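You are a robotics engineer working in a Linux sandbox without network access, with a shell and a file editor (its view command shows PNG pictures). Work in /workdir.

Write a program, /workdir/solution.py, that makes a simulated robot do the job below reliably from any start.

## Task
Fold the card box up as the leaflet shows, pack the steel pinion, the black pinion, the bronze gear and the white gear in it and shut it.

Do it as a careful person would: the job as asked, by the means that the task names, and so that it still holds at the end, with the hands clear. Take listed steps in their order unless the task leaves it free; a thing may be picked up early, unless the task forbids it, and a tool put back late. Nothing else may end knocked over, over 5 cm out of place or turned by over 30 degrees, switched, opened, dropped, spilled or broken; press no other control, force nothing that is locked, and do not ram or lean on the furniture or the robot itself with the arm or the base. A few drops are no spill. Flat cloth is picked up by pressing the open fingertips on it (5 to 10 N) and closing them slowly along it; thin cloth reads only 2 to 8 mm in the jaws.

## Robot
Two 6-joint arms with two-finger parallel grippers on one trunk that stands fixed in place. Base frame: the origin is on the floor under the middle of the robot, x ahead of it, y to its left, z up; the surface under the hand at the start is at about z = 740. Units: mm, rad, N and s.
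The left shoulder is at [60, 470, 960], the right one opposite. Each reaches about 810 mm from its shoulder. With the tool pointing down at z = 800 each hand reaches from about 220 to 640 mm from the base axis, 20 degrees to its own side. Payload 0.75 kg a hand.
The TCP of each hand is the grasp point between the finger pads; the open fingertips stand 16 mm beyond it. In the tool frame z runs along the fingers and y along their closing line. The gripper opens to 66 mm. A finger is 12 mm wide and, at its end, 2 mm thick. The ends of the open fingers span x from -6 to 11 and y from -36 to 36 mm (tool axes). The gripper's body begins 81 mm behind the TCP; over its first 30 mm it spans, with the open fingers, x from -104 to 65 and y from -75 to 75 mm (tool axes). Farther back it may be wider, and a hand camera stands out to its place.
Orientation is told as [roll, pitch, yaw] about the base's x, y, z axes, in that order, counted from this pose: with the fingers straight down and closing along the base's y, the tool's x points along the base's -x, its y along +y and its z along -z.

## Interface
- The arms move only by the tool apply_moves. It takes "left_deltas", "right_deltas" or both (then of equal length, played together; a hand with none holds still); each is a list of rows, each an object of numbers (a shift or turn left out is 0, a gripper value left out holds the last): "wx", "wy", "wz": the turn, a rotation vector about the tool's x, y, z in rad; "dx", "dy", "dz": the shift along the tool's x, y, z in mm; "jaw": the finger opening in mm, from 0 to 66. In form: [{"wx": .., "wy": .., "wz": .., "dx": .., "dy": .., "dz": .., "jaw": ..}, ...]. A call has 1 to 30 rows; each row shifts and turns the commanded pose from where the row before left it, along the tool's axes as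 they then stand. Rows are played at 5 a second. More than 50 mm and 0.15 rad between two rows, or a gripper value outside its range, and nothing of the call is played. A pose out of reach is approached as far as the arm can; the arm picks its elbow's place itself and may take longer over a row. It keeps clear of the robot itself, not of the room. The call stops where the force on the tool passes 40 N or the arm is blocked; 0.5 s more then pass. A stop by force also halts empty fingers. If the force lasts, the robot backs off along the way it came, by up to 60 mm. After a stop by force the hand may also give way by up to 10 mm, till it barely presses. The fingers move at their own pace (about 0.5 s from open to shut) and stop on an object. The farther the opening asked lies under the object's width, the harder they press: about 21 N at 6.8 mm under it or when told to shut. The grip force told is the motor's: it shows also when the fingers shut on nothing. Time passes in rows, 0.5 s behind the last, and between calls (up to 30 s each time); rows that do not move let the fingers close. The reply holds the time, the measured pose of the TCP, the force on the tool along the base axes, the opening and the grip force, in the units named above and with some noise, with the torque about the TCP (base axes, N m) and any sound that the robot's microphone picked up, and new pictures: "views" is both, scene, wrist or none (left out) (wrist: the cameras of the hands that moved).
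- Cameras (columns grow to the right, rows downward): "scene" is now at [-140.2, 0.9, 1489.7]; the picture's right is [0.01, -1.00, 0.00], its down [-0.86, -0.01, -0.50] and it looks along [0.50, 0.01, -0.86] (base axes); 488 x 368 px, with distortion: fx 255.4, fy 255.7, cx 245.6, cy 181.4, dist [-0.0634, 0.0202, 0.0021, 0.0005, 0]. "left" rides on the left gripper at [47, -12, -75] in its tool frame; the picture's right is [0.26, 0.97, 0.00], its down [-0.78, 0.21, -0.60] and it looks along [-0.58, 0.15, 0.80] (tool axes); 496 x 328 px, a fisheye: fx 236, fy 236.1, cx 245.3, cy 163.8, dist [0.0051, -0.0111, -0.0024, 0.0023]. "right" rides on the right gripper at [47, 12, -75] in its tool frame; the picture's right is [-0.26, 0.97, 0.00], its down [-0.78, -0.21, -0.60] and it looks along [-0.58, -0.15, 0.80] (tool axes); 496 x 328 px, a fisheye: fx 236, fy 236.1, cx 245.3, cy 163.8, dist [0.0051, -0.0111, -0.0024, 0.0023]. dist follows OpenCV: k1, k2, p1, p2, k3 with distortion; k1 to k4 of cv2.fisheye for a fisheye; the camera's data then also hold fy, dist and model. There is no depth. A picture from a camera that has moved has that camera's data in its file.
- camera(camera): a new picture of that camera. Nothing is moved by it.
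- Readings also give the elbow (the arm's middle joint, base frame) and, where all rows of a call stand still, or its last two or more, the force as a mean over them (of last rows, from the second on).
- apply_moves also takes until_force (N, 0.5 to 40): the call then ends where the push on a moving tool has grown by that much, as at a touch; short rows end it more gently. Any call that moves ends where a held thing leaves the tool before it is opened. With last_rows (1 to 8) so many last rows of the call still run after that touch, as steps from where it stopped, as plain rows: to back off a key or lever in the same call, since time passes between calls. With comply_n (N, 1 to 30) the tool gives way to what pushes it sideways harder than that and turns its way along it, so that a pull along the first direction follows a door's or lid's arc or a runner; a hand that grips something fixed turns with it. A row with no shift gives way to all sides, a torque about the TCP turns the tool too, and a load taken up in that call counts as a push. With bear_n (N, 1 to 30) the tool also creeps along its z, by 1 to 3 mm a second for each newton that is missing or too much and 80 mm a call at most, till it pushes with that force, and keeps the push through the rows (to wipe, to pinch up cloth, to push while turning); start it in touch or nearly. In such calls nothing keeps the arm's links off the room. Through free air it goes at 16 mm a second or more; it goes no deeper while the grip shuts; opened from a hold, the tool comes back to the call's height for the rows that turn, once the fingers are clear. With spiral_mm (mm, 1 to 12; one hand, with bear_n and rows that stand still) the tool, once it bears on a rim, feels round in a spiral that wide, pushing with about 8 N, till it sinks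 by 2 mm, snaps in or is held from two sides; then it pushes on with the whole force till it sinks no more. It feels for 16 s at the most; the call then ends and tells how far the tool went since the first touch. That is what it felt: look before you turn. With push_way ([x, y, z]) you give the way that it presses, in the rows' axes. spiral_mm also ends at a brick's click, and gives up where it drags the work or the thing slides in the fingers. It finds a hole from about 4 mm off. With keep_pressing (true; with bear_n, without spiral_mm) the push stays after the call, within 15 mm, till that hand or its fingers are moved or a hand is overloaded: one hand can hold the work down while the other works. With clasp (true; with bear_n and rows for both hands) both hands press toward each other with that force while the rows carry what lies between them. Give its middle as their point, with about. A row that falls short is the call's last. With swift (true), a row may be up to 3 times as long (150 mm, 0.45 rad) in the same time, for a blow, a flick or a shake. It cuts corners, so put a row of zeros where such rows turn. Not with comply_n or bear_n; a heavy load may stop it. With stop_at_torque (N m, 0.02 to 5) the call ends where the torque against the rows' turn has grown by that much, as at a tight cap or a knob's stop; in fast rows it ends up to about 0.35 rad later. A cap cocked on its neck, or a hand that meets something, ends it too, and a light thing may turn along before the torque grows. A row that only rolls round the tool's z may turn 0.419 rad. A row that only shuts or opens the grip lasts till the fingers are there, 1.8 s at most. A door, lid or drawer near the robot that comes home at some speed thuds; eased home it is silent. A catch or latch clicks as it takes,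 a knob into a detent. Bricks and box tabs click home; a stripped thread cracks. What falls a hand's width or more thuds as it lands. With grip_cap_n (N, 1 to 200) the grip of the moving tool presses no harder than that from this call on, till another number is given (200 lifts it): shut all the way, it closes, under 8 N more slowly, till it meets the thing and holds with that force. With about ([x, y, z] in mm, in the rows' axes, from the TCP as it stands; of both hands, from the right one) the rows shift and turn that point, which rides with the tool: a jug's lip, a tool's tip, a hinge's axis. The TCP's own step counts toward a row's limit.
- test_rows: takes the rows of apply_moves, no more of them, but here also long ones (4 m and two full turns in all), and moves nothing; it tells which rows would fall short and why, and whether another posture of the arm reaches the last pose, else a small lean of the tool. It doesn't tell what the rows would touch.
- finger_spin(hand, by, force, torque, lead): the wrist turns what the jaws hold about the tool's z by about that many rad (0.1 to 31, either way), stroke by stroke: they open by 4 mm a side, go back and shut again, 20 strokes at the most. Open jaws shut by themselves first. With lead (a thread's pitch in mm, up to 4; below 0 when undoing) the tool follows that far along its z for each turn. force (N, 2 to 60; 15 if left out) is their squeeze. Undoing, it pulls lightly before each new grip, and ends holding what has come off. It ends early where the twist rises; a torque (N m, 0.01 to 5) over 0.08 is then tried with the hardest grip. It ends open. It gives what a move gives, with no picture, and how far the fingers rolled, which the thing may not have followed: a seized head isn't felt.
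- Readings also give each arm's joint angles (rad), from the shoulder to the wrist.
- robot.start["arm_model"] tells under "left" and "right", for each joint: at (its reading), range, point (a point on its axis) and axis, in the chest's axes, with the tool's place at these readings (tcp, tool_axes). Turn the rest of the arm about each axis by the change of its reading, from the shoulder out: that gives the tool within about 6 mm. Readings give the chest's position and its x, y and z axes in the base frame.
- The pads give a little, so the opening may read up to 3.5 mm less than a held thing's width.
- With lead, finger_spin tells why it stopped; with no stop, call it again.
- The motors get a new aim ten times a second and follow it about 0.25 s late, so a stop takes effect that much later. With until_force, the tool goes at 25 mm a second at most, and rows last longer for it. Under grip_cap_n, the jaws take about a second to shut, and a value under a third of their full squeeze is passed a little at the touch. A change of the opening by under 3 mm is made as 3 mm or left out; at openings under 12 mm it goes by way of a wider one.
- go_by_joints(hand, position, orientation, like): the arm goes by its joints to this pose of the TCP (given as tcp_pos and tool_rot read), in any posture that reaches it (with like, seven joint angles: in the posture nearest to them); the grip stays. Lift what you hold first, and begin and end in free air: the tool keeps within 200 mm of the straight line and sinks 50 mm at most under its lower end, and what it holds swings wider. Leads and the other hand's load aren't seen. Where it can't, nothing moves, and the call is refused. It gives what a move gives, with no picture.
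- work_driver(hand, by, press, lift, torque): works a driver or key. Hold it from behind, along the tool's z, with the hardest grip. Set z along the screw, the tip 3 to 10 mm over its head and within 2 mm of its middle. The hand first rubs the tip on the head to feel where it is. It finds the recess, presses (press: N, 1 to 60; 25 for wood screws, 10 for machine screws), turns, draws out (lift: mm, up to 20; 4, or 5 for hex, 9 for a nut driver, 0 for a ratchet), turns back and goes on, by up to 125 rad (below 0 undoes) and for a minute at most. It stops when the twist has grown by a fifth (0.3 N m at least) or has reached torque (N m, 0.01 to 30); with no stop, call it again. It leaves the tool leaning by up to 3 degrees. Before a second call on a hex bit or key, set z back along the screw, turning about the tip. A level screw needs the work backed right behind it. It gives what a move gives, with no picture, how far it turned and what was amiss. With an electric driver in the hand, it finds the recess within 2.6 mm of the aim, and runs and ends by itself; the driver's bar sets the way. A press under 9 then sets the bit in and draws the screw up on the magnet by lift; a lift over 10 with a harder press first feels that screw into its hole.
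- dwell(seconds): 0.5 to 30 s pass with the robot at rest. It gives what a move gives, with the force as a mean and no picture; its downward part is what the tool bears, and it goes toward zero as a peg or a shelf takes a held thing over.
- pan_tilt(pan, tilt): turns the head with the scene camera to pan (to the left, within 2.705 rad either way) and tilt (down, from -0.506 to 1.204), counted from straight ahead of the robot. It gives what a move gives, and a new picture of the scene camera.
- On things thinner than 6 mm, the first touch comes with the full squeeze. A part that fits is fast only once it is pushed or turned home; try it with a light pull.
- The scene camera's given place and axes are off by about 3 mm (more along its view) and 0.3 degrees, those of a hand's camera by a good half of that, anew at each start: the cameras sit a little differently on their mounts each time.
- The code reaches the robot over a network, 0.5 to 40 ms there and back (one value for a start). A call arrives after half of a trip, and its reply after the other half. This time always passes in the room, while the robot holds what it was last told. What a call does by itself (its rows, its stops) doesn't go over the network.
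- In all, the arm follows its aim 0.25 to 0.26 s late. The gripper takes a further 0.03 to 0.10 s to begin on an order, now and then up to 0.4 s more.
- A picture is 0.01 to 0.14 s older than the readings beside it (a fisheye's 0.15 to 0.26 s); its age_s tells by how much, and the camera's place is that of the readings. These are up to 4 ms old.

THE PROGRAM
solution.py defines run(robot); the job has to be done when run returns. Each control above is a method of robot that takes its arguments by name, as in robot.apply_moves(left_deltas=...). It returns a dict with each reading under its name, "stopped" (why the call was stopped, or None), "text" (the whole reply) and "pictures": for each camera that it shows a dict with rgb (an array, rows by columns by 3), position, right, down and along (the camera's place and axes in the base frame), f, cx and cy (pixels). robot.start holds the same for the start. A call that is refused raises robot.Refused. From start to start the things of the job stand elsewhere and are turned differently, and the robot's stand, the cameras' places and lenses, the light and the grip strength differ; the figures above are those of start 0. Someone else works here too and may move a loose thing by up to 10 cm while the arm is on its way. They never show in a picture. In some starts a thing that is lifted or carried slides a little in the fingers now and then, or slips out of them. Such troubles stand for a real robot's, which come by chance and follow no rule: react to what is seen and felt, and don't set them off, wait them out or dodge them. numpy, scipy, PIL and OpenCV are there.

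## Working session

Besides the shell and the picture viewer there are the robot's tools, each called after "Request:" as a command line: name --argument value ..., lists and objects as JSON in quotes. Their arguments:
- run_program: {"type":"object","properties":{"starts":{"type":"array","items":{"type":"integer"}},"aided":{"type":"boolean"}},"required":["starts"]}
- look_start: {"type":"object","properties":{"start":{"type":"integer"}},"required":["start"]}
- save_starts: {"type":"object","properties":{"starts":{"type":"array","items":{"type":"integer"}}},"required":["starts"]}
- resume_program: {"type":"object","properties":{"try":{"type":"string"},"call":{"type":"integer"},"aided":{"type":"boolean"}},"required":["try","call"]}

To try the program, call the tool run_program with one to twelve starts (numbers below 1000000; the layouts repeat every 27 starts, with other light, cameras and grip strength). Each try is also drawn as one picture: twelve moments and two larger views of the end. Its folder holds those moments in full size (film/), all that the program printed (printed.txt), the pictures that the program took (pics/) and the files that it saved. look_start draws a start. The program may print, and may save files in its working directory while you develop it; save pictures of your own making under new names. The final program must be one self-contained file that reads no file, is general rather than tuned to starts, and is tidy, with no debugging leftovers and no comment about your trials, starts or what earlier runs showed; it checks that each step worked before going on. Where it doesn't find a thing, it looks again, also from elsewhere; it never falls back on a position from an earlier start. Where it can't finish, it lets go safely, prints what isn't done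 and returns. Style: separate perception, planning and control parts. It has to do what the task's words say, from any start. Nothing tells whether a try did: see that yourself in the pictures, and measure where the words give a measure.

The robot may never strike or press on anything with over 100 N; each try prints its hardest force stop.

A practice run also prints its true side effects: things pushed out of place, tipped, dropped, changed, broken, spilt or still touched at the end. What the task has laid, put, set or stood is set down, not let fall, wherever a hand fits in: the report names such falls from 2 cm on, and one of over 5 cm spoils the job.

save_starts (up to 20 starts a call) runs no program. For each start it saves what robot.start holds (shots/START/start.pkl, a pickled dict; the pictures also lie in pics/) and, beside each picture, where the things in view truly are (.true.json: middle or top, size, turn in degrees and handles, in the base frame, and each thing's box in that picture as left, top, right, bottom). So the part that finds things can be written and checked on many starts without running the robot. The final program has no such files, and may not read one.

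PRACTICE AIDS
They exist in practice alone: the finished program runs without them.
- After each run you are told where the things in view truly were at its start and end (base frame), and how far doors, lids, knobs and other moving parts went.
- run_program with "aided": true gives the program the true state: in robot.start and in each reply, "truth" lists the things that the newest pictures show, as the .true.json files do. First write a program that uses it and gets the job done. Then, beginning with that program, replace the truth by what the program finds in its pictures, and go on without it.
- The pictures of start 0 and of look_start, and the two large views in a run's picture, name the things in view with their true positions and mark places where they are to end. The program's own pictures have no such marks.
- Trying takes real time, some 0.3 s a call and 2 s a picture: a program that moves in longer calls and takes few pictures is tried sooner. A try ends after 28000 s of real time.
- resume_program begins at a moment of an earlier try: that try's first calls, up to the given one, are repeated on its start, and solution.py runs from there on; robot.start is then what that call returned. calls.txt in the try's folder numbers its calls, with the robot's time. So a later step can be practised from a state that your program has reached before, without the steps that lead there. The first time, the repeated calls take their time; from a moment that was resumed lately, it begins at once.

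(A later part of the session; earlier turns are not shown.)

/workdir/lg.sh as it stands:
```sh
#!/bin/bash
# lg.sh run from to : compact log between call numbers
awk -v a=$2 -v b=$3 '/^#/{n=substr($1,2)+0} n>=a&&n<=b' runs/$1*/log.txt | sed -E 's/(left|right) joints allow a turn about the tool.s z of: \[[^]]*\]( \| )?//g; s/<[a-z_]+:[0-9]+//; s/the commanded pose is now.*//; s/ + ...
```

```bash
cd /workdir && ./lg.sh 057_start0 140 165 | cut -c1-150; ./lg.sh 057_start0 256 285| cut -c1-150; for s in 11 20; do grep -h "LOOK" runs/057_start$s/log.txt | grep "nS" | cut -c1-150; done; grep -h "nS\|fS" runs/039_start0/printed.txt | head -3 | cut -c1-200
```

```text
#140 pry:1193  R(-113,-4,20) e(-1,-1,-2) F(-4,-8,3) j66
#141 pry:1193  R(-111,-4,20) e(0,-1,-1) F(2,5,-4) j66
#142 pry:1194  R(-111,-4,9) e(1,-1,-4) F(3,7,13) j66
#143 pry:1196  L(-12,16,6) e(-1,1,0) F(12,-5,-2) j0 box(404,46,0,0)
#144 pry:1199  L(-16,16,6) e(-4,1,-1) F(7,0,10) j0 R(-103,-6,9) e(0,0,-0) F(-23,-16,15) j66
#145 pry:1201  R(-103,-6,9) e(0,0,-2) F(-10,5,-4) j66
#146 pry:1201  R(-103,-6,9) e(1,-1,-5) F(-14,1,-7) j66
#147 pry:1201  R(-103,-7,11) e(1,-1,-7) F(-14,-2,-8) j66 box(406,47,1,0) nS=2
#148 pry:1201  R(-102,-7,13) e(2,-2,-9) F(-13,-2,-8) j66 nS=5
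#149 pry:1201  R(-103,-7,15) e(3,-3,-9) F(-13,-3,-8) j66 box(408,47,2,0) nS=7
#150 pry:1201  R(-102,-7,16) e(3,-3,-10) F(-13,-4,-9) j66
#151 pry:1201  R(-102,-7,19) e(4,-3,-8) F(-8,9,-8) j66 box(410,48,2,0) nS=11
#152 pry:1201  R(-102,-7,21) e(4,-3,-9) F(-9,7,-8) j66 nS=13
#153 pry:1201  R(-101,-7,22) e(4,-3,-9) F(-9,7,-8) j66 nS=15
#154 pry:1201  R(-101,-7,24) e(5,-3,-9) F(-9,5,-8) j66 box(411,49,3,0) nS=17
#155 pry:1201  R(-100,-8,27) e(5,-3,-8) F(-13,-2,-8) j66 nS=20
#156 pry:1207 dwell L(-24,15,6) e(-4,2,-1) F(9,1,11) j0 R(-99,-7,31) e(7,-3,-5) F(-10,0,-6) j66 nS=24
#157 pry:1211  L(-24,15,6) e(-3,2,-1) F(0,2,11) j0 R(-104,-5,29) e(2,2,-1) F(8,12,-5) j66 box(413,50,3,0) nS=8
#158 pry:1213  R(-105,-27,9) e(1,-2,-6) F(2,4,7) j66
#159 fold_side:1234  L(-26,15,6) e(1,3,-0) F(15,-5,9) j0 R(-89,-28,39) e(10,-2,0) F(-10,-3,-6) j66 box(416,53,4,0) nS=42
#160 fold_side:1238  L(-25,15,6) e(3,4,-0) F(10,-2,10) j0 R(-40,-35,37) e(1,0,5) F(-17,-12,19) j28 box(418,55,6,0) nS=135
#161 fold_side:1239 dwell L(-26,15,6) e(3,4,-0) F(8,0,11) j0 R(-38,-35,36) e(3,1,4) F(-14,-9,17) j28 nS=137 nB=-4 nF=-4
#162 fold_side:1241  R(-75,-28,94) e(1,1,-3) F(1,-2,-6) j50 nS=80 nB=-1 nF=-1
#163 let_go:1062  R(-76,-28,95) e(1,2,-1) F(-1,-1,-5) j64
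#164 let_go:1064  R(-175,-557,170) e(0,1,-0) F(-8,4,-3) j64
#165 let_go:1062  L(-27,12,8) e(-2,1,2) F(-1,2,-1) j14 box(414,55,6,0)
   LOOK (377,38,-0.3) err(-1.3,0.3,0.3) Fr=1 fS=83 fB=-9 fF=86 nS=80 nF=87
#257 hold:1050  R(-3,-44,12) e(-2,-4,-4) F(-5,-6,4) j0
#258 hold:1052  R(-2,-43,7) e(0,-1,0) F(-9,-11,11) j0
#259 hold:1053  R(-2,-43,7) e(0,0,-0) F(-5,-7,26) j0 box(380,43,0,0)
#260 fold_ears:1267  L(-33,141,98) e(0,3,-2) F(-7,7,-1) j66
#261 fold_ears:1268  L(-91,123,28) e(0,2,-2) F(1,-2,5) j46
#262 fold_ears:1268  L(-90,121,32) e(0,0,1) F(0,2,-8) j46
#263 twist:1250  L(-86,120,34) e(4,-1,3) F(5,-3,-4) j3 nS=76 nB=7
#264 twist:1251  L(-63,42,35) e(-2,3,2) F(-13,26,16) j2 nS=84 nB=149
#265 twist:1251  L(-64,42,35) e(-2,3,2) F(-12,25,15) j2
#266 twist:1252 dwell L(-63,42,35) e(-2,2,2) F(-10,21,16) j2 R(-2,-43,7) e(1,0,-1) F(-2,-6,27) j0
#267 twist:1253  L(-43,79,38) e(-1,0,3) F(0,-4,-0) j2 nB=90
#268 twist:1254  L(-40,80,38) e(2,2,3) F(2,-3,-2) j26 nS=80 nB=88
#269 fold_ears:1270  L(-44,78,92) e(2,1,-3) F(0,1,-6) j26
#270 fold_ears:1267  L(27,138,97) e(0,0,-3) F(-10,8,1) j26
#271 fold_ears:1268  L(89,120,30) e(1,-1,-0) F(4,-1,4) j44
#272 twist:1250  L(86,121,30) e(-1,-1,-1) F(3,-2,10) j4 fS=81 fB=-1
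#273 twist:1251  L(61,45,32) e(7,5,-1) F(-9,14,5) j2 box(382,43,0,0) fS=87 fB=147
#274 twist:1252 dwell L(61,45,32) e(8,4,-1) F(-6,10,4) j2 R(-2,-43,7) e(2,0,-0) F(-2,-4,27) j0
#275 twist:1253  L(42,80,33) e(7,3,-1) F(16,-11,-6) j2 fB=88
#276 twist:1254  L(38,80,33) e(3,2,-2) F(10,-9,-4) j26 fS=85
#277 fold_ears:1270  L(41,79,91) e(2,1,-4) F(0,-1,-7) j26
#278 let_go:1062  L(42,79,93) e(3,1,-2) F(8,-6,-4) j40
#279 let_go:1064  L(-82,479,170) e(2,0,-0) F(10,2,-2) j66
#280 let_go:1062  R(0,-40,10) e(2,3,3) F(-7,-7,8) j12 box(380,44,0,0) fS=79 nS=77 fF=88
#281 let_go:1064  R(-71,-560,173) e(1,2,3) F(10,-2,1) j66
#283 inspect:1021  L(-66,36,187) e(0,0,-1) F(-11,13,-2) j66 nS=76 fF=85 nF=83
#284 inspect:1021 pic left
#285 inspect:1022  L(-81,477,170) e(2,-1,-0) F(10,2,1) j66
   LOOK (378,41,-0.3) err(-0.2,0.1,0.3) Fr=1 In=1 fS=78 fB=86 fF=85 nS=75 nW=1 nB=86 nF=87[+3]
== 285 t594 raising the front wall
   LOOK (410,48,6.5) err(0.9,-0.7,0.2) Fl=1 fW=1 nS=84 nW=1 nB=-12 nF=-12 
   LOOK (360,-72,0.3) err(-0.1,-0.2,0.0) fS=1 nS=85 nB=-11 nF=-11 
   LOOK (367,-75,-0.6) err(0.3,-0.1,0.0) Fl=1 fS=84 fB=-11 fF=-10 nS=83 nW=1 nB=-12 nF=-11 
   LOOK (376,-47,-0.1) err(0.1,-0.3,-0.5) Fl=1 fS=84 fB=-11 fF=-11 nS=84 nB=-11 nF=-11 
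   LOOK (376,-49,-0.3) err(-0.3,-0.5,-0.6) Fl=1 fS=85 fB=-11 fF=83[-4] nS=84 nW=1 nB=-12 nF=85 
   LOOK (378,36,-0.2) err(0.7,-0.2,-0.5) Fl=1 fS=84 fB=-11 fF=86 nS=86 nB=-11 nF=87 
   LOOK (379,40,0.2) err(0.9,-0.0,-0.1) Fr=1 In=1 Fl=1 fS=78 fB=87 fF=86 nS=85[+10] nW=1 nB=84 nF=87[+4] 
   LOOK (382,33,0.1) err(-0.0,-0.4,-0.2) Fr=49 Rim=14[+13?] In=9[-12] Fl=1 fS=78 fW=1 fB=87 fF=85 nS=75 nB=87 nF=83[-4?] 
   LOOK (384,31,0.3) err(1.0,-0.3,-0.0) Fr=29[-26?] Rim=66[+55?] In=94[+70?] Fl=1 fS=77 fB=86 fF=85 nS=75 nB=87 nF=83[-4?] 
   LOOK (382,29,-0.1) err(1.7,-0.1,-0.4) Fr=90[+45?] Rim=84[+73?] In=96[+72] fS=77 fB=86 fF=85 nS=75 nB=87 nF=83[-4?] 
   LOOK (380,29,-0.5) err(1.3,0.2,0.2) Fr=89[+45?] Rim=84[+73?] In=96[+72] Fl=1 fS=77 fB=87 fF=84 nS=75 nB=87 nF=83[-4?] 
   LOOK (379,29,-0.8) err(2.0,0.2,-0.1) Fr=89[+45?] Rim=84[+73?] In=96[+72] Fl=1 fS=77 fB=87 fF=84 nS=75 nB=87 nF=83[-3?] 
   LOOK (410,49,8.2) err(-0.3,-0.3,0.2) Rim=1 nS=84 nB=-11 nF=-11 
   LOOK (360,-73,1.3) err(-0.8,-0.7,-0.7) Rim=1 fS=1 nS=85 nW=1 nB=-10 nF=-10 
   LOOK (370,-75,1.3) err(-0.2,-0.3,0.2) Fl=1 fS=83 fB=-10 fF=-10 nS=83 nW=1 nB=-11 nF=-10 
   LOOK (376,-47,0.7) err(-0.1,-0.7,-0.3) fS=83 fB=-10 fF=-10 nS=84 nB=-9 nF=-10 
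   LOOK (379,-49,0.5) err(-0.5,-0.3,-0.5) In=1 Fl=1 fS=84 fB=-10 fF=82[-5] nS=84 nB=-11 nF=85 
   LOOK (376,38,0.0) err(-0.2,-1.0,0.0) fS=83 fB=-10 fF=86 nS=85 nB=-10 nF=87 
   LOOK (375,40,0.1) err(-0.1,-1.0,0.1) In=1 fS=77 fB=86 fF=85 nS=76 nB=85 nF=86 
   LOOK (381,30,0.1) err(-0.3,-0.3,0.1) Fr=49 Rim=13[+11?] In=7[-11] fS=76 fW=1 fB=86 fF=85 nS=76 nB=87 nF=85 
   LOOK (382,30,0.8) err(0.4,-1.0,-0.2) Fr=29[-24?] Rim=46[+34?] In=96[+74?] fS=77 fB=86 fF=86 nS=76 nB=87 nF=85 
   LOOK (381,28,0.7) err(1.6,-0.8,0.7) Fr=89[+47?] Rim=84[+72?] In=96[+74] Fl=1 fS=77 fB=86 fF=85 nS=76 nB=87 nF=85 
   LOOK (378,27,0.4) err(2.0,-1.4,0.4) Fr=89[+47?] Rim=84[+72?] In=96[+74] fS=77 fB=86 fF=85 nS=76 nB=87 nF=85 
   LOOK (376,27,-0.5) err(2.4,-0.4,0.4) Fr=88[+46?] Rim=84[+72?] In=96[+74] Fl=1 fS=78 fB=86 fF=85 nS=76 nB=87 nF=85 
#167 lifted R[   1 -185   36] e[1 4 3] F[ -4 -13  -2] j66 box(371,23,741|0.7 t0) Rim=15 In=25 fS=85 nS=84 fB=87 nB=86 fF=86 nF=86
#171 ready R[   2 -205   11] e[2 0 2] F[2 1 3] j40 box(371,23,741|0.7 t0) In=14 fS=85 nS=84 fB=87 nB=86 fF=86 nF=86
#172 scooped R[   3 -160   44] e[ 2 -1  1] F[-1 -4 -7] j40 box(371,23,741|0.7 t0) Fr=16 Rim=10 In=27 fS=85 nS=84 fB=87 nB=86 fF=86 nF=86
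```

```bash
cd /workdir
./lg.sh 057_start0 48 100 | cut -c1-140 | head -64; ./lg.sh 057_start20 48 140 | grep -B12 -A1 "^!!" | cut -c1-140 | head -16
```

```text
   LOOK (380,25,-0.6) gauge(-13,-29,-6) err(0.0,0.0,0.0)
== 48 t83 folding the near side up
== 48 t83 setting the gears aside
#49 pick:1103  L(197,272,74) e(-2,-1,-1) F(-14,4,2) j66 br(675,267,749,0)
#50 pick:1103 pic left
!!  the gear is no longer there
#51 let_go:1062  L(198,272,74) e(-1,-1,-1) F(-13,4,2) j66
#52 let_go:1064  L(-85,494,172) e(0,0,2) F(10,2,-2) j66
   LOOK (380,25,-0.7) err(0.0,-0.0,-0.0)
== 53 t97 setting the gears aside
#54 pick:1103  L(291,240,77) e(0,-2,0) F(-19,6,0) j66
#55 pick:1103 pic left
#56 pick:1108  L(290,240,16) e(-3,-2,-3) F(-10,3,3) j56
#57 pick:1108  L(295,243,22) e(2,1,3) F(-19,5,2) j56
#58 pick:1108  L(294,241,20) e(1,-2,1) F(10,-2,0) j56
#59 pick:1109  L(292,241,15) e(-1,-1,-4) F(9,-2,-2) j31
#60 pick:1110  L(292,241,14) e(-1,-1,-0) F(1,1,8) j31
#61 pick:1111  L(292,242,14) e(0,1,0) F(-3,2,7) j23 br(675,265,750,0)
#62 carry:1124  L(177,464,15) e(-2,-1,-5) F(2,0,3) j23 br(559,490,752,0)
#63 carry:1124  L(178,466,17) e(-1,1,-3) F(12,1,-9) j23 br(560,492,754,1)
#64 carry:1124  L(180,465,20) e(1,0,0) F(-2,1,-8) j23 br(563,492,757,1)
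#65 carry:1126  L(182,465,15) e(2,0,1) F(2,0,2) j23 br(564,491,752,1)
#66 carry:1127  L(184,465,17) e(2,0,2) F(-9,0,1) j35 br(563,490,749,0)
#67 carry:1128  L(180,465,100) e(0,0,3) F(-1,0,-7) j35
#68 let_go:1062  L(179,465,101) e(0,0,5) F(-1,0,-6) j49
#69 let_go:1064  L(-86,493,170) e(0,-1,-0) F(10,1,-1) j66
   LOOK (380,25,-0.6) err(-0.0,-0.0,-0.0)
== 70 t122 setting the gears aside
#71 pick:1103  L(207,204,77) e(-1,0,1) F(-15,9,0) j66
#72 pick:1103 pic left
#73 pick:1108  L(207,205,18) e(-2,0,1) F(3,-1,4) j56
#74 pick:1109  L(206,206,15) e(-2,1,-3) F(-10,4,2) j31
#75 pick:1110  L(207,206,11) e(-2,1,-1) F(-9,5,9) j31
#76 pick:1111  L(208,206,12) e(1,0,1) F(3,-1,9) j23
#77 carry:1124  L(110,465,16) e(-3,-3,-3) F(2,0,4) j23 bl(495,492,754,1)
#78 carry:1124  L(114,469,18) e(1,1,-0) F(-11,-2,3) j23 bl(499,496,756,1)
#79 carry:1126  L(115,470,11) e(1,1,-1) F(-9,-2,7) j23 bl(499,497,750,0)
#80 carry:1127  L(116,472,11) e(1,2,-0) F(-8,-1,4) j35 bl(501,496,749,0)
#81 carry:1128  L(115,470,95) e(1,1,-1) F(0,0,-6) j35
#82 let_go:1062  L(115,469,95) e(2,1,-0) F(2,-1,-6) j49
#83 let_go:1064  L(-84,493,169) e(1,-1,-1) F(11,2,-1) j66
   LOOK (380,25,-0.7) err(-0.0,-0.0,-0.0)
== 84 t144 setting the gears aside
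#85 pick:1103  R(205,-123,78) e(0,0,2) F(-18,-12,1) j66
#86 pick:1103 pic right
#87 pick:1108  R(206,-121,20) e(0,2,2) F(3,2,4) j56
#88 pick:1108  R(208,-125,18) e(2,-2,-1) F(10,6,-1) j56
#89 pick:1108  R(206,-124,18) e(0,-1,-1) F(16,11,-4) j56
#90 pick:1109  R(205,-123,17) e(-1,0,-1) F(11,7,-6) j31
#91 pick:1110  R(204,-123,13) e(-2,0,-0) F(-5,-5,7) j31
#92 pick:1111  R(204,-123,14) e(0,0,0) F(6,2,6) j23 wh(582,-99,750,0)
#93 carry:1124  R(191,-500,19) e(-2,1,-1) F(2,0,4) j22 wh(563,-476,755,0)
#94 carry:1124  R(193,-502,20) e(0,-1,0) F(-11,1,3) j22 wh(565,-477,756,1)
#95 carry:1126  R(195,-502,14) e(2,0,0) F(0,1,7) j22 wh(567,-477,750,1)
#96 carry:1127  R(198,-503,15) e(3,-1,1) F(-11,1,3) j34 wh(567,-475,749,0)
#97 carry:1128  R(190,-505,96) e(0,-2,-0) F(0,1,-6) j34
#98 let_go:1062  R(190,-505,97) e(0,-2,1) F(-1,0,-7) j48
#99 let_go:1064  R(-75,-544,172) e(-1,2,2) F(9,-1,-1) j66
   LOOK (380,25,-0.6) err(0.0,0.0,-0.0)
== 100 t168 setting the gears aside
#63 let_go:1062  L(234,563,93) e(-1,0,-2) F(7,0,-4) j49
#64 let_go:1064  L(-28,600,172) e(0,0,2) F(10,1,-1) j66
   LOOK (338,-79,1.0) err(0.1,-0.1,-0.0)
== 65 t112 setting the gears aside
#66 pick:1103  R(198,-41,73) e(2,-3,-3) F(-15,-12,0) j66
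#67 pick:1103 pic right
#68 pick:1108  R(198,-41,16) e(2,-3,-1) F(-1,-1,3) j56 wh(515,-206,749,0)
#69 pick:1108  R(195,-38,13) e(-1,0,-5) F(16,12,-5) j56
#70 pick:1108  R(195,-38,18) e(-1,0,0) F(3,2,-7) j56
#71 pick:1109  R(195,-38,19) e(-1,1,1) F(7,5,-6) j31
#72 pick:1110  R(195,-37,13) e(-1,1,0) F(0,-1,3) j31
#73 pick:1111  R(195,-36,13) e(0,2,-0) F(-4,-4,1) j0
!!  no gear is in the fingers
#74 let_go:1062  R(196,-35,14) e(0,2,1) F(9,6,2) j14
```

```bash
cd /workdir && ls && wc -l src/*.py dev/*.py && cat src/a_geometry.py
```

```text
build.py
dev
lg.sh
mont.py
pics
runs
shots
solution.py
src
start0
tmp
tools_up.py
   222 src/a_geometry.py
   257 src/b_perception.py
   214 src/c_control.py
   230 src/d_plan.py
   488 src/e_job.py
    78 dev/base0.py
   214 dev/d_plan_old.py
   129 dev/dbg.py
    93 dev/dbg_old.py
    32 dev/design.py
    78 dev/dry.py
    19 dev/e1.py
    46 dev/e10.py
    30 dev/e11.py
    56 dev/e12.py
    67 dev/e13.py
    36 dev/e2.py
    14 dev/e3.py
    10 dev/e4.py
    23 dev/e5.py
     3 dev/e6.py
     5 dev/e7.py
     9 dev/e8.py
    23 dev/e9.py
    19 dev/f1.py
     1 dev/full.py
    22 dev/kin.py
    34 dev/p1.py
    28 dev/s1.py
     1 dev/truth.py
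  2481 total
"""Fold a die-cut mailer box, pack four gears in it and shut it.

Parts: geometry (arm, camera and box models), perception, control, plan.
Units are mm and rad; crease angles and tool leans are given in degrees.
"""
import cv2
import numpy as np
from scipy.ndimage import map_coordinates
from scipy.spatial import cKDTree
from scipy.spatial.transform import Rotation

# ----------------------------------------------------------------------------
# Geometry
# ----------------------------------------------------------------------------
HANDS = ("left", "right")
CAMERAS = ("scene", *HANDS)
TABLE = 740.0
CARD = 2.9
TIP, TIP_X = 16.0, 4.5
EX, EY, EZ = np.eye(3)
TOOL_DOWN = np.diag([-1.0, 1.0, -1.0])
FLANGE = np.array([[0.0, 0, 1], [0, 1, 0], [-1, 0, 0]])


def vec(*values):
    return np.array(values, float)


def unit(v):
    v = np.asarray(v, float)
    return v / np.linalg.norm(v, axis=-1, keepdims=True)


def turn(rotvec):
    return cv2.Rodrigues(np.asarray(rotvec, float))[0]


def rotvec_of(matrix):
    return Rotation.from_matrix(matrix).as_rotvec()


def frame(rotation=np.eye(3), position=(0, 0, 0)):
    pose = np.eye(4)
    pose[:3, :3], pose[:3, 3] = rotation, position
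    return pose


def apply(pose, points):
    return np.asarray(points, float) @ pose[:3, :3].T + pose[:3, 3]


def table_frame(x, y, yaw):
    return frame(turn(EZ * yaw), (x, y, TABLE))


def blend(a, b, share):
    swing = rotvec_of(a[:3, :3].T @ b[:3, :3])
    return frame(a[:3, :3] @ turn(swing * share), a[:3, 3] + share * (b[:3, 3] - a[:3, 3]))


def distance(a, b):
    """Shift and turn between two poses."""
    return (np.linalg.norm(a[:3, 3] - b[:3, 3]),
            np.linalg.norm(rotvec_of(a[:3, :3].T @ b[:3, :3])))


def side_of(hand):
    return 1.0 if hand == "left" else -1.0


def shoulder(hand):
    return vec(60, 470 * side_of(hand), 960)


def forward(hand, q, flaws=np.zeros(15)):
    """Tool pose for the six joint angles. An arm's flaws are the errors of its joint zeros (6),
    its shoulder's place (3) and tilt (2) and its links' lengths and sideways set (4)."""
    sign = -side_of(hand)
    q = q + flaws[:6]
    upper, fore, wrist, aside = flaws[11:]
    r = turn((*flaws[9:11], 0)) @ turn(EZ * sign * q[0]) @ turn(EY * q[1])
    p = shoulder(hand) + flaws[6:9] + r @ vec(59.5, aside, 300 + upper)
    r = r @ turn(EY * (q[2] - np.pi / 2))
    p = p + (300 + fore) * r[:, 0]
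    r = r @ turn(EX * sign * q[3]) @ turn(EY * q[4]) @ turn(EX * sign * q[5])
    return frame(r @ FLANGE, p + (200 + wrist) * r[:, 0])


def jacobian(hand, q, points):
    """How points of the tool (tool axes) move with each joint, in mm per rad."""
    here = apply(forward(hand, q), points)
    return np.array([apply(forward(hand, q + 1e-4 * e), points) - here for e in np.eye(6)]) / 1e-4


def inverse(hand, pose):
    """Joint angles (elbow up) for a tool pose; the arm is stretched if it is too far."""
    sign = -side_of(hand)
    wrist = pose[:3, 3] - 200 * pose[:3, 2] - shoulder(hand)
    azimuth, out = np.arctan2(wrist[1], wrist[0]), np.hypot(wrist[0], wrist[1])
    upper, span = np.hypot(59.5, 300), np.linalg.norm(wrist)
    bend = np.arccos(min(1.0, (upper ** 2 + span ** 2 - 300 ** 2) / (2 * upper * span)))
    rise = np.arctan2(wrist[2], out) + bend
    fore = np.arctan2(wrist[2] - upper * np.sin(rise), out - upper * np.cos(rise))
    q1 = np.arctan2(300, 59.5) - rise
    m = (turn(EZ * azimuth) @ turn(-EY * fore)).T @ pose[:3, :3] @ FLANGE.T
    return vec(sign * azimuth, q1, np.pi / 2 - fore - q1, sign * np.arctan2(m[1, 0], -m[2, 0]),
               np.arccos(np.clip(m[0, 0], -1, 1)), sign * np.arctan2(m[0, 1], m[0, 2]))


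def read_pose(reply, hand):
    rotation = Rotation.from_euler("xyz", reply[hand + "_tool_rot"]).as_matrix()
    return frame(rotation @ TOOL_DOWN, reply[hand + "_tcp_pos"])


def attitude(heading, lean_x=0.0, lean_y=0.0):
    """Tool axes: fingers down, the hand camera looking toward `heading` (0 is +x), then
    leant so that the fingers point toward +x by lean_x and toward +y by lean_y (degrees)."""
    lean = np.radians(vec(lean_y, -lean_x, 0))
    return turn(lean) @ turn(EZ * np.radians(heading)) @ TOOL_DOWN


def tip_pose(point, rotation, across=0.0):
    """Tool pose that puts the middle between the fingertips, or a place `across` it along
    the closing line, at a point."""
    return frame(rotation, np.asarray(point, float) - rotation @ vec(TIP_X, across, TIP))


class Camera:
    """A picture with its lens model and its pose in the base frame."""

    def __init__(self, data):
        u, _, vt = np.linalg.svd(np.array([data["right"], data["down"], data["along"]], float).T)
        self.pose = frame(u @ vt, data["position"])
        self.focal = vec(data["f"], data.get("fy", data["f"]))
        self.centre = vec(data["cx"], data["cy"])
        self.dist = np.asarray(data.get("dist", np.zeros(5)), float)
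        self.fisheye = data.get("model") == "fisheye"
        self.rgb = data["rgb"]

    def _distort(self, ab):
        k, r2 = self.dist, (ab ** 2).sum(-1, keepdims=True)
        a, b = ab[..., :1], ab[..., 1:]
        skew = np.concatenate([2 * k[2] * a * b + k[3] * (r2 + 2 * a * a),
                               k[2] * (r2 + 2 * b * b) + 2 * k[3] * a * b], -1)
        return ab * (1 + r2 * (k[0] + r2 * (k[1] + r2 * k[4]))) + skew

    def _stretch(self, angle):
        k, a2 = self.dist, angle ** 2
        return 1 + a2 * (k[0] + a2 * (k[1] + a2 * (k[2] + a2 * k[3])))

    def project(self, points, pose=None):
        pose = self.pose if pose is None else pose
        local = (np.asarray(points, float) - pose[:3, 3]) @ pose[:3, :3]
        if self.fisheye:
            out = np.maximum(np.linalg.norm(local[..., :2], axis=-1, keepdims=True), 1e-9)
            angle = np.arctan2(out, local[..., 2:])
            flat = local[..., :2] / out * angle * self._stretch(np.minimum(angle, 1.5))
        else:
            flat = self._distort(np.clip(local[..., :2] / np.maximum(local[..., 2:], 1), -2, 2))
        return flat * self.focal + self.centre


def mirrored(half):
    return half + [(-x, y) for x, y in reversed(half)]


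def blank_panels():
    """name: (parent, point on the crease, crease axis, outline) in the flat blank.

    The box frame lies on the table under the middle of the floor panel, with y toward the lid.
    """
    panels = {
        "floor": (None, None, None, mirrored([(81.5, 81.5), (81.5, -81.5)])),
        "front": ("floor", (0, -81.5), -EX, mirrored([(82.5, -81.5), (82.5, -134.7)])),
        "rim": ("front", (0, -134.7), -EX, mirrored([(78.7, -134.7), (78.7, -141.4)])),
        "inner": ("rim", (0, -141.4), -EX, mirrored(
            [(78.5, -141.4), (76.3, -193), (61, -193), (60, -196), (29, -196), (28, -193)])),
        "back": ("floor", (0, 81.5), EX, mirrored([(81.5, 134.6), (81.5, 81.5)])),
        "lid": ("back", (0, 134.6), EX, mirrored([(78, 287.4), (78, 134.6)])),
        "flap": ("lid", (0, 287.4), EX, mirrored([(60.6, 331.5), (72.6, 287.4)])),
    }
    wing = [(77, 279.4), (122, 263.6), (122, 190), (117, 179), (111.7, 169), (105.5, 159.3),
            (99.5, 152), (92.6, 146), (85.7, 141.7), (77, 139.5)]
    ear = [(84.5, 78.2), (84.5, 138.2), (122.2, 138.2), (132.7, 119), (132.7, 78.2)]
    for name, s in (("far", 1), ("near", -1)):
        side = [(81.5 * s, 78.2), (134.7 * s, 78.2), (134.7 * s, -78.2), (81.5 * s, -78.2)]
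        panels[name + " side"] = ("floor", (81.5 * s, 0), -s * EY, side)
        panels[name + " wing"] = ("lid", (77 * s, 0), -s * EY, [(s * x, y) for x, y in wing])
        for end, e in (("back", 1), ("front", -1)):
            panels[f"{name} {end} ear"] = (name + " side", (0, 78.2 * e), e * EX,
                                           [(s * x, e * y) for x, y in ear])
    return panels


PANELS = blank_panels()


class Box:
    """Where the box lies and how far each crease is folded."""

    def __init__(self, place, angles=None):
        self.place = np.array(place, float)
        self.angles = {name: 0.0 for name in PANELS if name != "floor"}
        self.angles.update(angles or {})

    @property
    def pose(self):
        return table_frame(*self.place)

    def folded(self, angles):
        return Box(self.place, {**self.angles, **angles})

    def panel_frames(self):
        """For each panel, the map from the flat blank to the box frame."""
        frames = {"floor": np.eye(4)}
        for name, (parent, point, axis, _) in PANELS.items():
            if parent:
                pivot, r = vec(*point, CARD / 2), turn(axis * np.radians(self.angles[name]))
                frames[name] = frames[parent] @ frame(r, pivot - r @ pivot)
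        return frames
```

```bash
cd /workdir && cat src/b_perception.py
```

```text
# ----------------------------------------------------------------------------
# Perception: the card's outline against the blue mat
# ----------------------------------------------------------------------------
MAT_HUE = -0.43  # log(red / blue) of the mat once grey is neutral; the card has the opposite
# How far the head camera's mount and an arm's build (see forward) usually are from nominal.
MOUNT = vec(2, 2, 3, 0.004, 0.004, 0.004)
FLAWS = vec(0.03, 0.015, 0.015, 0.06, 0.03, 0.06, 4, 4, 3, 0.007, 0.007, 1.5, 1.5, 1.2, 1.5)


def border_samples(step=5.0):
    """Points round each panel of the flat blank: (panel index, point, outward normal)."""
    owner, points, normals = [], [], []
    for index, (_, _, _, outline) in enumerate(PANELS.values()):
        corners = np.c_[np.array(outline, float), np.full(len(outline), CARD / 2)]
        ends = np.roll(corners, -1, 0)
        winding = np.sign(np.cross(corners, ends)[:, 2].sum())
        for a, b in zip(corners, ends):
            count = int(np.ceil(np.linalg.norm(b - a) / step))
            for share in np.arange(count + 1) / count:
                owner.append(index)
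                points.append(a + share * (b - a))
                normals.append(np.cross(unit(b - a), EZ) * winding * (0 < share < 1))
    return np.array(owner), np.array(points), np.array(normals)


OWNER, BORDER, OUTWARD = border_samples()


def placed(box, points, owner):
    """Points of the flat blank in the base frame, and the axes of their panels."""
    frames = np.array([box.pose @ pose for pose in box.panel_frames().values()])[owner]
    return np.einsum("nij,nj->ni", frames[:, :3, :3], points) + frames[:, :3, 3], frames[:, :3, :3]


def paint(shape, pixels):
    """Mask of the panels whose borders lie at these pixels."""
    mask = np.zeros(shape, np.uint8)
    corners = np.round(pixels * 8).astype(np.int32)
    for index in range(len(PANELS)):
        cv2.fillPoly(mask, [corners[OWNER == index]], 1, shift=3)
    return mask


def sample(image, pixels):
    return map_coordinates(image, [pixels[..., 1], pixels[..., 0]], order=1, cval=0)


def red_gain(rgb):
    """The factor on red that takes out a camera's colour cast, judged by the mat."""
    colour = cv2.GaussianBlur(rgb, (0, 0), 2).reshape(-1, 3).astype(float)
    colour = colour[colour.sum(1) > 210]
    hue = np.log((colour[:, 0] + 1) / (colour[:, 2] + 1))
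    return np.exp(MAT_HUE - np.median(hue[hue < np.percentile(hue, 3) + 0.2]))


class View(Camera):
    """A picture with its hue (mat -1, grey 0, card +1) and the warmth that shows their edges.

    `given` is the camera's nominal pose; for a hand's camera it is relative to the tool, and
    `q` holds that arm's joint readings.
    """

    def __init__(self, data, gain, name, q=None):
        super().__init__(data)
        self.name, self.q = name, q
        self.given = self.pose if q is None else np.linalg.inv(forward(name, q)) @ self.pose
        self.colour = cv2.GaussianBlur(self.rgb.astype(np.float32), (0, 0), 0.6) * np.float32([gain, 1, 1])
        red, blue = self.colour[..., 0], self.colour[..., 2]
        self.hue = np.log((red + 6) / (blue + 6)) / -MAT_HUE
        self.warmth = red - blue
        self.kind = np.sign(self.hue) * (np.abs(self.hue) > 0.5)

    def pose_for(self, mounts, flaws):
        carrier = forward(self.name, self.q, flaws[self.name]) if self.name in HANDS else np.eye(4)
        return carrier @ self.given @ mounts[self.name]

    def table_grid(self, low, high, cell, height=0):
        """A grid of (x, y) over the table, and where the picture shows it."""
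        grid = np.dstack(np.mgrid[low[0]:high[0]:cell, low[1]:high[1]:cell])
        return grid, self.project(np.dstack([grid, np.full(grid.shape[:2], TABLE + height)]))

    def silhouette(self, box):
        return paint(self.hue.shape, self.project(placed(box, BORDER, OWNER)[0]))

    def mismatch(self, box):
        """Pixels that show mat where the box should be, less those that show card there."""
        return -(self.kind * self.silhouette(box)).sum()

    def edges(self, box, pose, reach):
        """Look across the box's expected outline, so many pixels each way, for the true one."""
        points, axes = placed(box, BORDER, OWNER)
        outward, toward = np.einsum("nij,nj->ni", axes, OUTWARD), pose[:3, 3] - points
        face = np.sign((axes[:, :, 2] * toward).sum(1))
        depth = face * ((outward * toward).sum(1) < 0) * CARD / 2
        seen = points + depth[:, None] * axes[:, :, 2]
        pixels = self.project(seen, pose)
        along = self.project(seen + np.cross(outward, axes[:, :, 2]), pose) - pixels
        normal = np.c_[-along[:, 1], along[:, 0]] / (np.linalg.norm(along, axis=1)[:, None] + 1e-9)
        normal *= np.sign(((self.project(seen + outward, pose) - pixels) * normal).sum(1))[:, None]
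        mask = paint(self.hue.shape, self.project(points, pose)).astype(np.float32)
        free = sample(mask, pixels + 2.5 * normal) + sample(mask, pixels + 5 * normal) < 0.5
        keep = np.flatnonzero(free & OUTWARD.any(1) & (sample(mask, pixels - 2.5 * normal) > 0.5))
        pixels, normal = pixels[keep], normal[keep]

        span = np.arange(-reach - 3, reach + 3.1, 0.5)
        lines = pixels[:, None] + span[:, None] * normal[:, None]
        hue, warmth = sample(self.hue, lines), sample(self.warmth, lines)
        drop = np.where((hue[:, :-12] > 0.5) & (hue[:, 12:] < -0.5), warmth[:, 4:-8] - warmth[:, 8:-4], 0)
        best = (drop * (1 - 0.5 * np.abs(span[6:-6]) / reach)).argmax(1)
        rows = np.arange(len(keep))
        found = drop[rows, best] > 10
        window = warmth[rows[:, None], best[:, None] + np.arange(13)][found]
        share = np.clip((window - window[:, -1:]) / (window[:, :1] - window[:, -1:]), -0.2, 1.2)
        offset = span[best[found]] + share.sum(1) / 2 - 0.25
        keep = keep[found]
        return Edges(self, BORDER[keep] + depth[keep, None] * EZ, OWNER[keep],
                     pixels[found] + offset[:, None] * normal[found], normal[found])


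class Edges:
    """Points of the blank, and the lines in a picture on which they were found."""

    def __init__(self, view, points, owner, pixels, normals):
        self.view, self.points, self.owner, self.pixels, self.normals = view, points, owner, pixels, normals

    def misses(self, box, pose):
        seen = self.view.project(placed(box, self.points, self.owner)[0], pose)
        return ((seen - self.pixels) * self.normals).sum(1)


def adjust(views, model, spread, reaches):
    """Fit model(values) = [(box, camera pose) for each view] to the outline in the views.

    `spread` tells how large the values may be. Gives the values and, for each view, how many
    edge points agree with them.
    """
    scaled = np.zeros(len(spread))
    for reach in reaches:
        found = [view.edges(*state, reach) for view, state in zip(views, model(scaled * spread))]

        def misses(x):
            return [edges.misses(*state) for edges, state in zip(found, model(x * spread))]

        error = np.concatenate(misses(scaled))
        slope = np.array([np.concatenate(misses(scaled + 1e-3 * e)) - error
                          for e in np.eye(len(spread))]).T / 1e-3
        step = np.zeros(len(spread))
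        for _ in range(6):
            weight = 1 / (1 + ((error + slope @ step) / max(0.6, reach / 6)) ** 2)
            normal = slope.T @ (slope * weight[:, None]) + np.eye(len(spread))
            step = -np.linalg.solve(normal, slope.T @ (weight * error) + scaled)
        scaled = scaled + step
    agree = [int((np.abs(error) < 1).sum()) for error in misses(scaled)]
    return scaled * spread, agree


def search_box(view, box, turns):
    """The place at which a box of this shape, turned by one of `turns`, best covers the card."""
    cell, corner = 4.0, vec(-250, -850)
    grid, pixels = view.table_grid(corner, (950, 850), cell)
    ground = sample(view.kind, pixels)
    ground[grid[..., 0] < 50] = 0
    eye, half, best = view.pose[:3, 3], 95, (-np.inf, None)
    for yaw in box.place[2] + np.radians(turns):
        points = placed(Box((*box.place[:2], yaw), box.angles), BORDER, OWNER)[0]
        shadow = eye + (points - eye) * (TABLE - eye[2]) / (points[:, 2:] - eye[2])
        inside = paint((2 * half + 1,) * 2, (shadow[:, 1::-1] - box.place[1::-1]) / cell + half)
        pattern = 2.0 * inside - cv2.dilate(inside, np.ones((9, 9)))
        scores = cv2.matchTemplate(ground, pattern.astype(np.float32), cv2.TM_CCORR)
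        cells = np.unravel_index(scores.argmax(), scores.shape)
        if scores.max() > best[0]:
            best = scores.max(), (*((np.array(cells) + half) * cell + corner), yaw)
    return Box(best[1], box.angles)


def fit_box(views, box, unsure):
    """The box as the views show it. `box` is what is expected; the creases named in `unsure`
    may be anywhere, the others and the place have to be about right."""
    def cost(name, angle):
        mismatch = sum(view.mismatch(box.folded({name: angle})) for view in views)
        return mismatch + 0.25 * len(views) * abs(angle - expected[name])

    expected = box.angles
    names = [name for name in expected if expected[name] or name in unsure]
    for name in 2 * list(unsure):
        box = box.folded({name: min(range(-15, 100, 5), key=lambda angle: cost(name, angle))})

    def changed(values):
        bends = {name: box.angles[name] + bend for name, bend in zip(names, values[3:])}
        return Box(box.place + values[:3], box.angles).folded(bends)

    spread = np.r_[10, 10, 0.05, [6 if name in unsure else 2 for name in names]]
    values, agree = adjust(views, lambda x: [(changed(x), view.pose) for view in views], spread, (8, 5, 3, 2))
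    return changed(values), agree[0]


def nudge(values):
    """A small shift (mm) and turn (rad) as a pose."""
    return frame(turn(values[3:]), values[:3])


def calibrate(views, box):
    """Camera mounts and arm flaws that make all pictures of the flat blank agree.

    Gives the box, {camera: mount error}, {hand: flaws} and each view's agreeing edge points.
    """
    def unpack(values):
        shift, mounts, flaws = np.split(values, (3, 21))
        return (Box(box.place + shift), dict(zip(CAMERAS, map(nudge, mounts.reshape(3, 6)))),
                dict(zip(HANDS, flaws.reshape(2, -1))))

    def model(values):
        blank, mounts, flaws = unpack(values)
        return [(blank, view.pose_for(mounts, flaws)) for view in views]

    spread = np.r_[10, 10, 0.03, MOUNT, 0.55 * MOUNT, 0.55 * MOUNT, FLAWS, FLAWS]
    values, agree = adjust(views, model, spread, (40, 40, 25, 15, 8, 4, 3))
    return (*unpack(values), agree)


def find_gears(view, box):
    """Middles of round things of a gear's size that lie on the mat or the card, best first."""
    cell = 2.0
    grid, pixels = view.table_grid((100, -600), (780, 600), cell, 7)
    card = view.silhouette(box)
    off_mat = (0.7 - view.warmth / np.median(view.warmth[view.hue < -0.7])) / 0.35
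    off_card = (np.abs(view.hue - 1.35) - 0.7) / 0.25
    border = cv2.morphologyEx(card, cv2.MORPH_GRADIENT, np.ones((3, 3)))
    known = sample(np.float32(border == 0), pixels)
    foreign = sample(np.clip(np.where(card, off_card, off_mat), 0, 1), pixels) * known
    radius = np.hypot(*np.mgrid[-22:23, -22:23]) * cell

    def share(zone):
        kernel = np.float32(zone / zone.sum())
        return cv2.filter2D(foreign, -1, kernel) / np.maximum(cv2.filter2D(known, -1, kernel), 0.7)

    score = share(radius < 18) - 2.5 * share((radius > 32) & (radius < 41))
    score[(np.abs(grid - (440, 0)) > (280, 520)).any(-1)] = 0
    gears = []
    while score.max() > 0.45:
        middle = grid[np.unravel_index(score.argmax(), score.shape)]
        score[np.linalg.norm(grid - middle, axis=-1) < 33] = 0
        for _ in range(3):
            weight = foreign * (np.linalg.norm(grid - middle, axis=-1) < 29)
            middle = np.tensordot(weight, grid) / weight.sum()
        gears.append(middle)
    return gears


def bare_spots(view, room):
    """Places on the table that have so many mm of bare mat all round."""
    cell = 4.0
    grid, pixels = view.table_grid((200, -640), (760, 640), cell)
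    bare = np.uint8(sample(view.hue, pixels) < -0.6)
    return grid[cv2.distanceTransform(np.pad(bare, 1), cv2.DIST_L2, 5)[1:-1, 1:-1] * cell > room]
```

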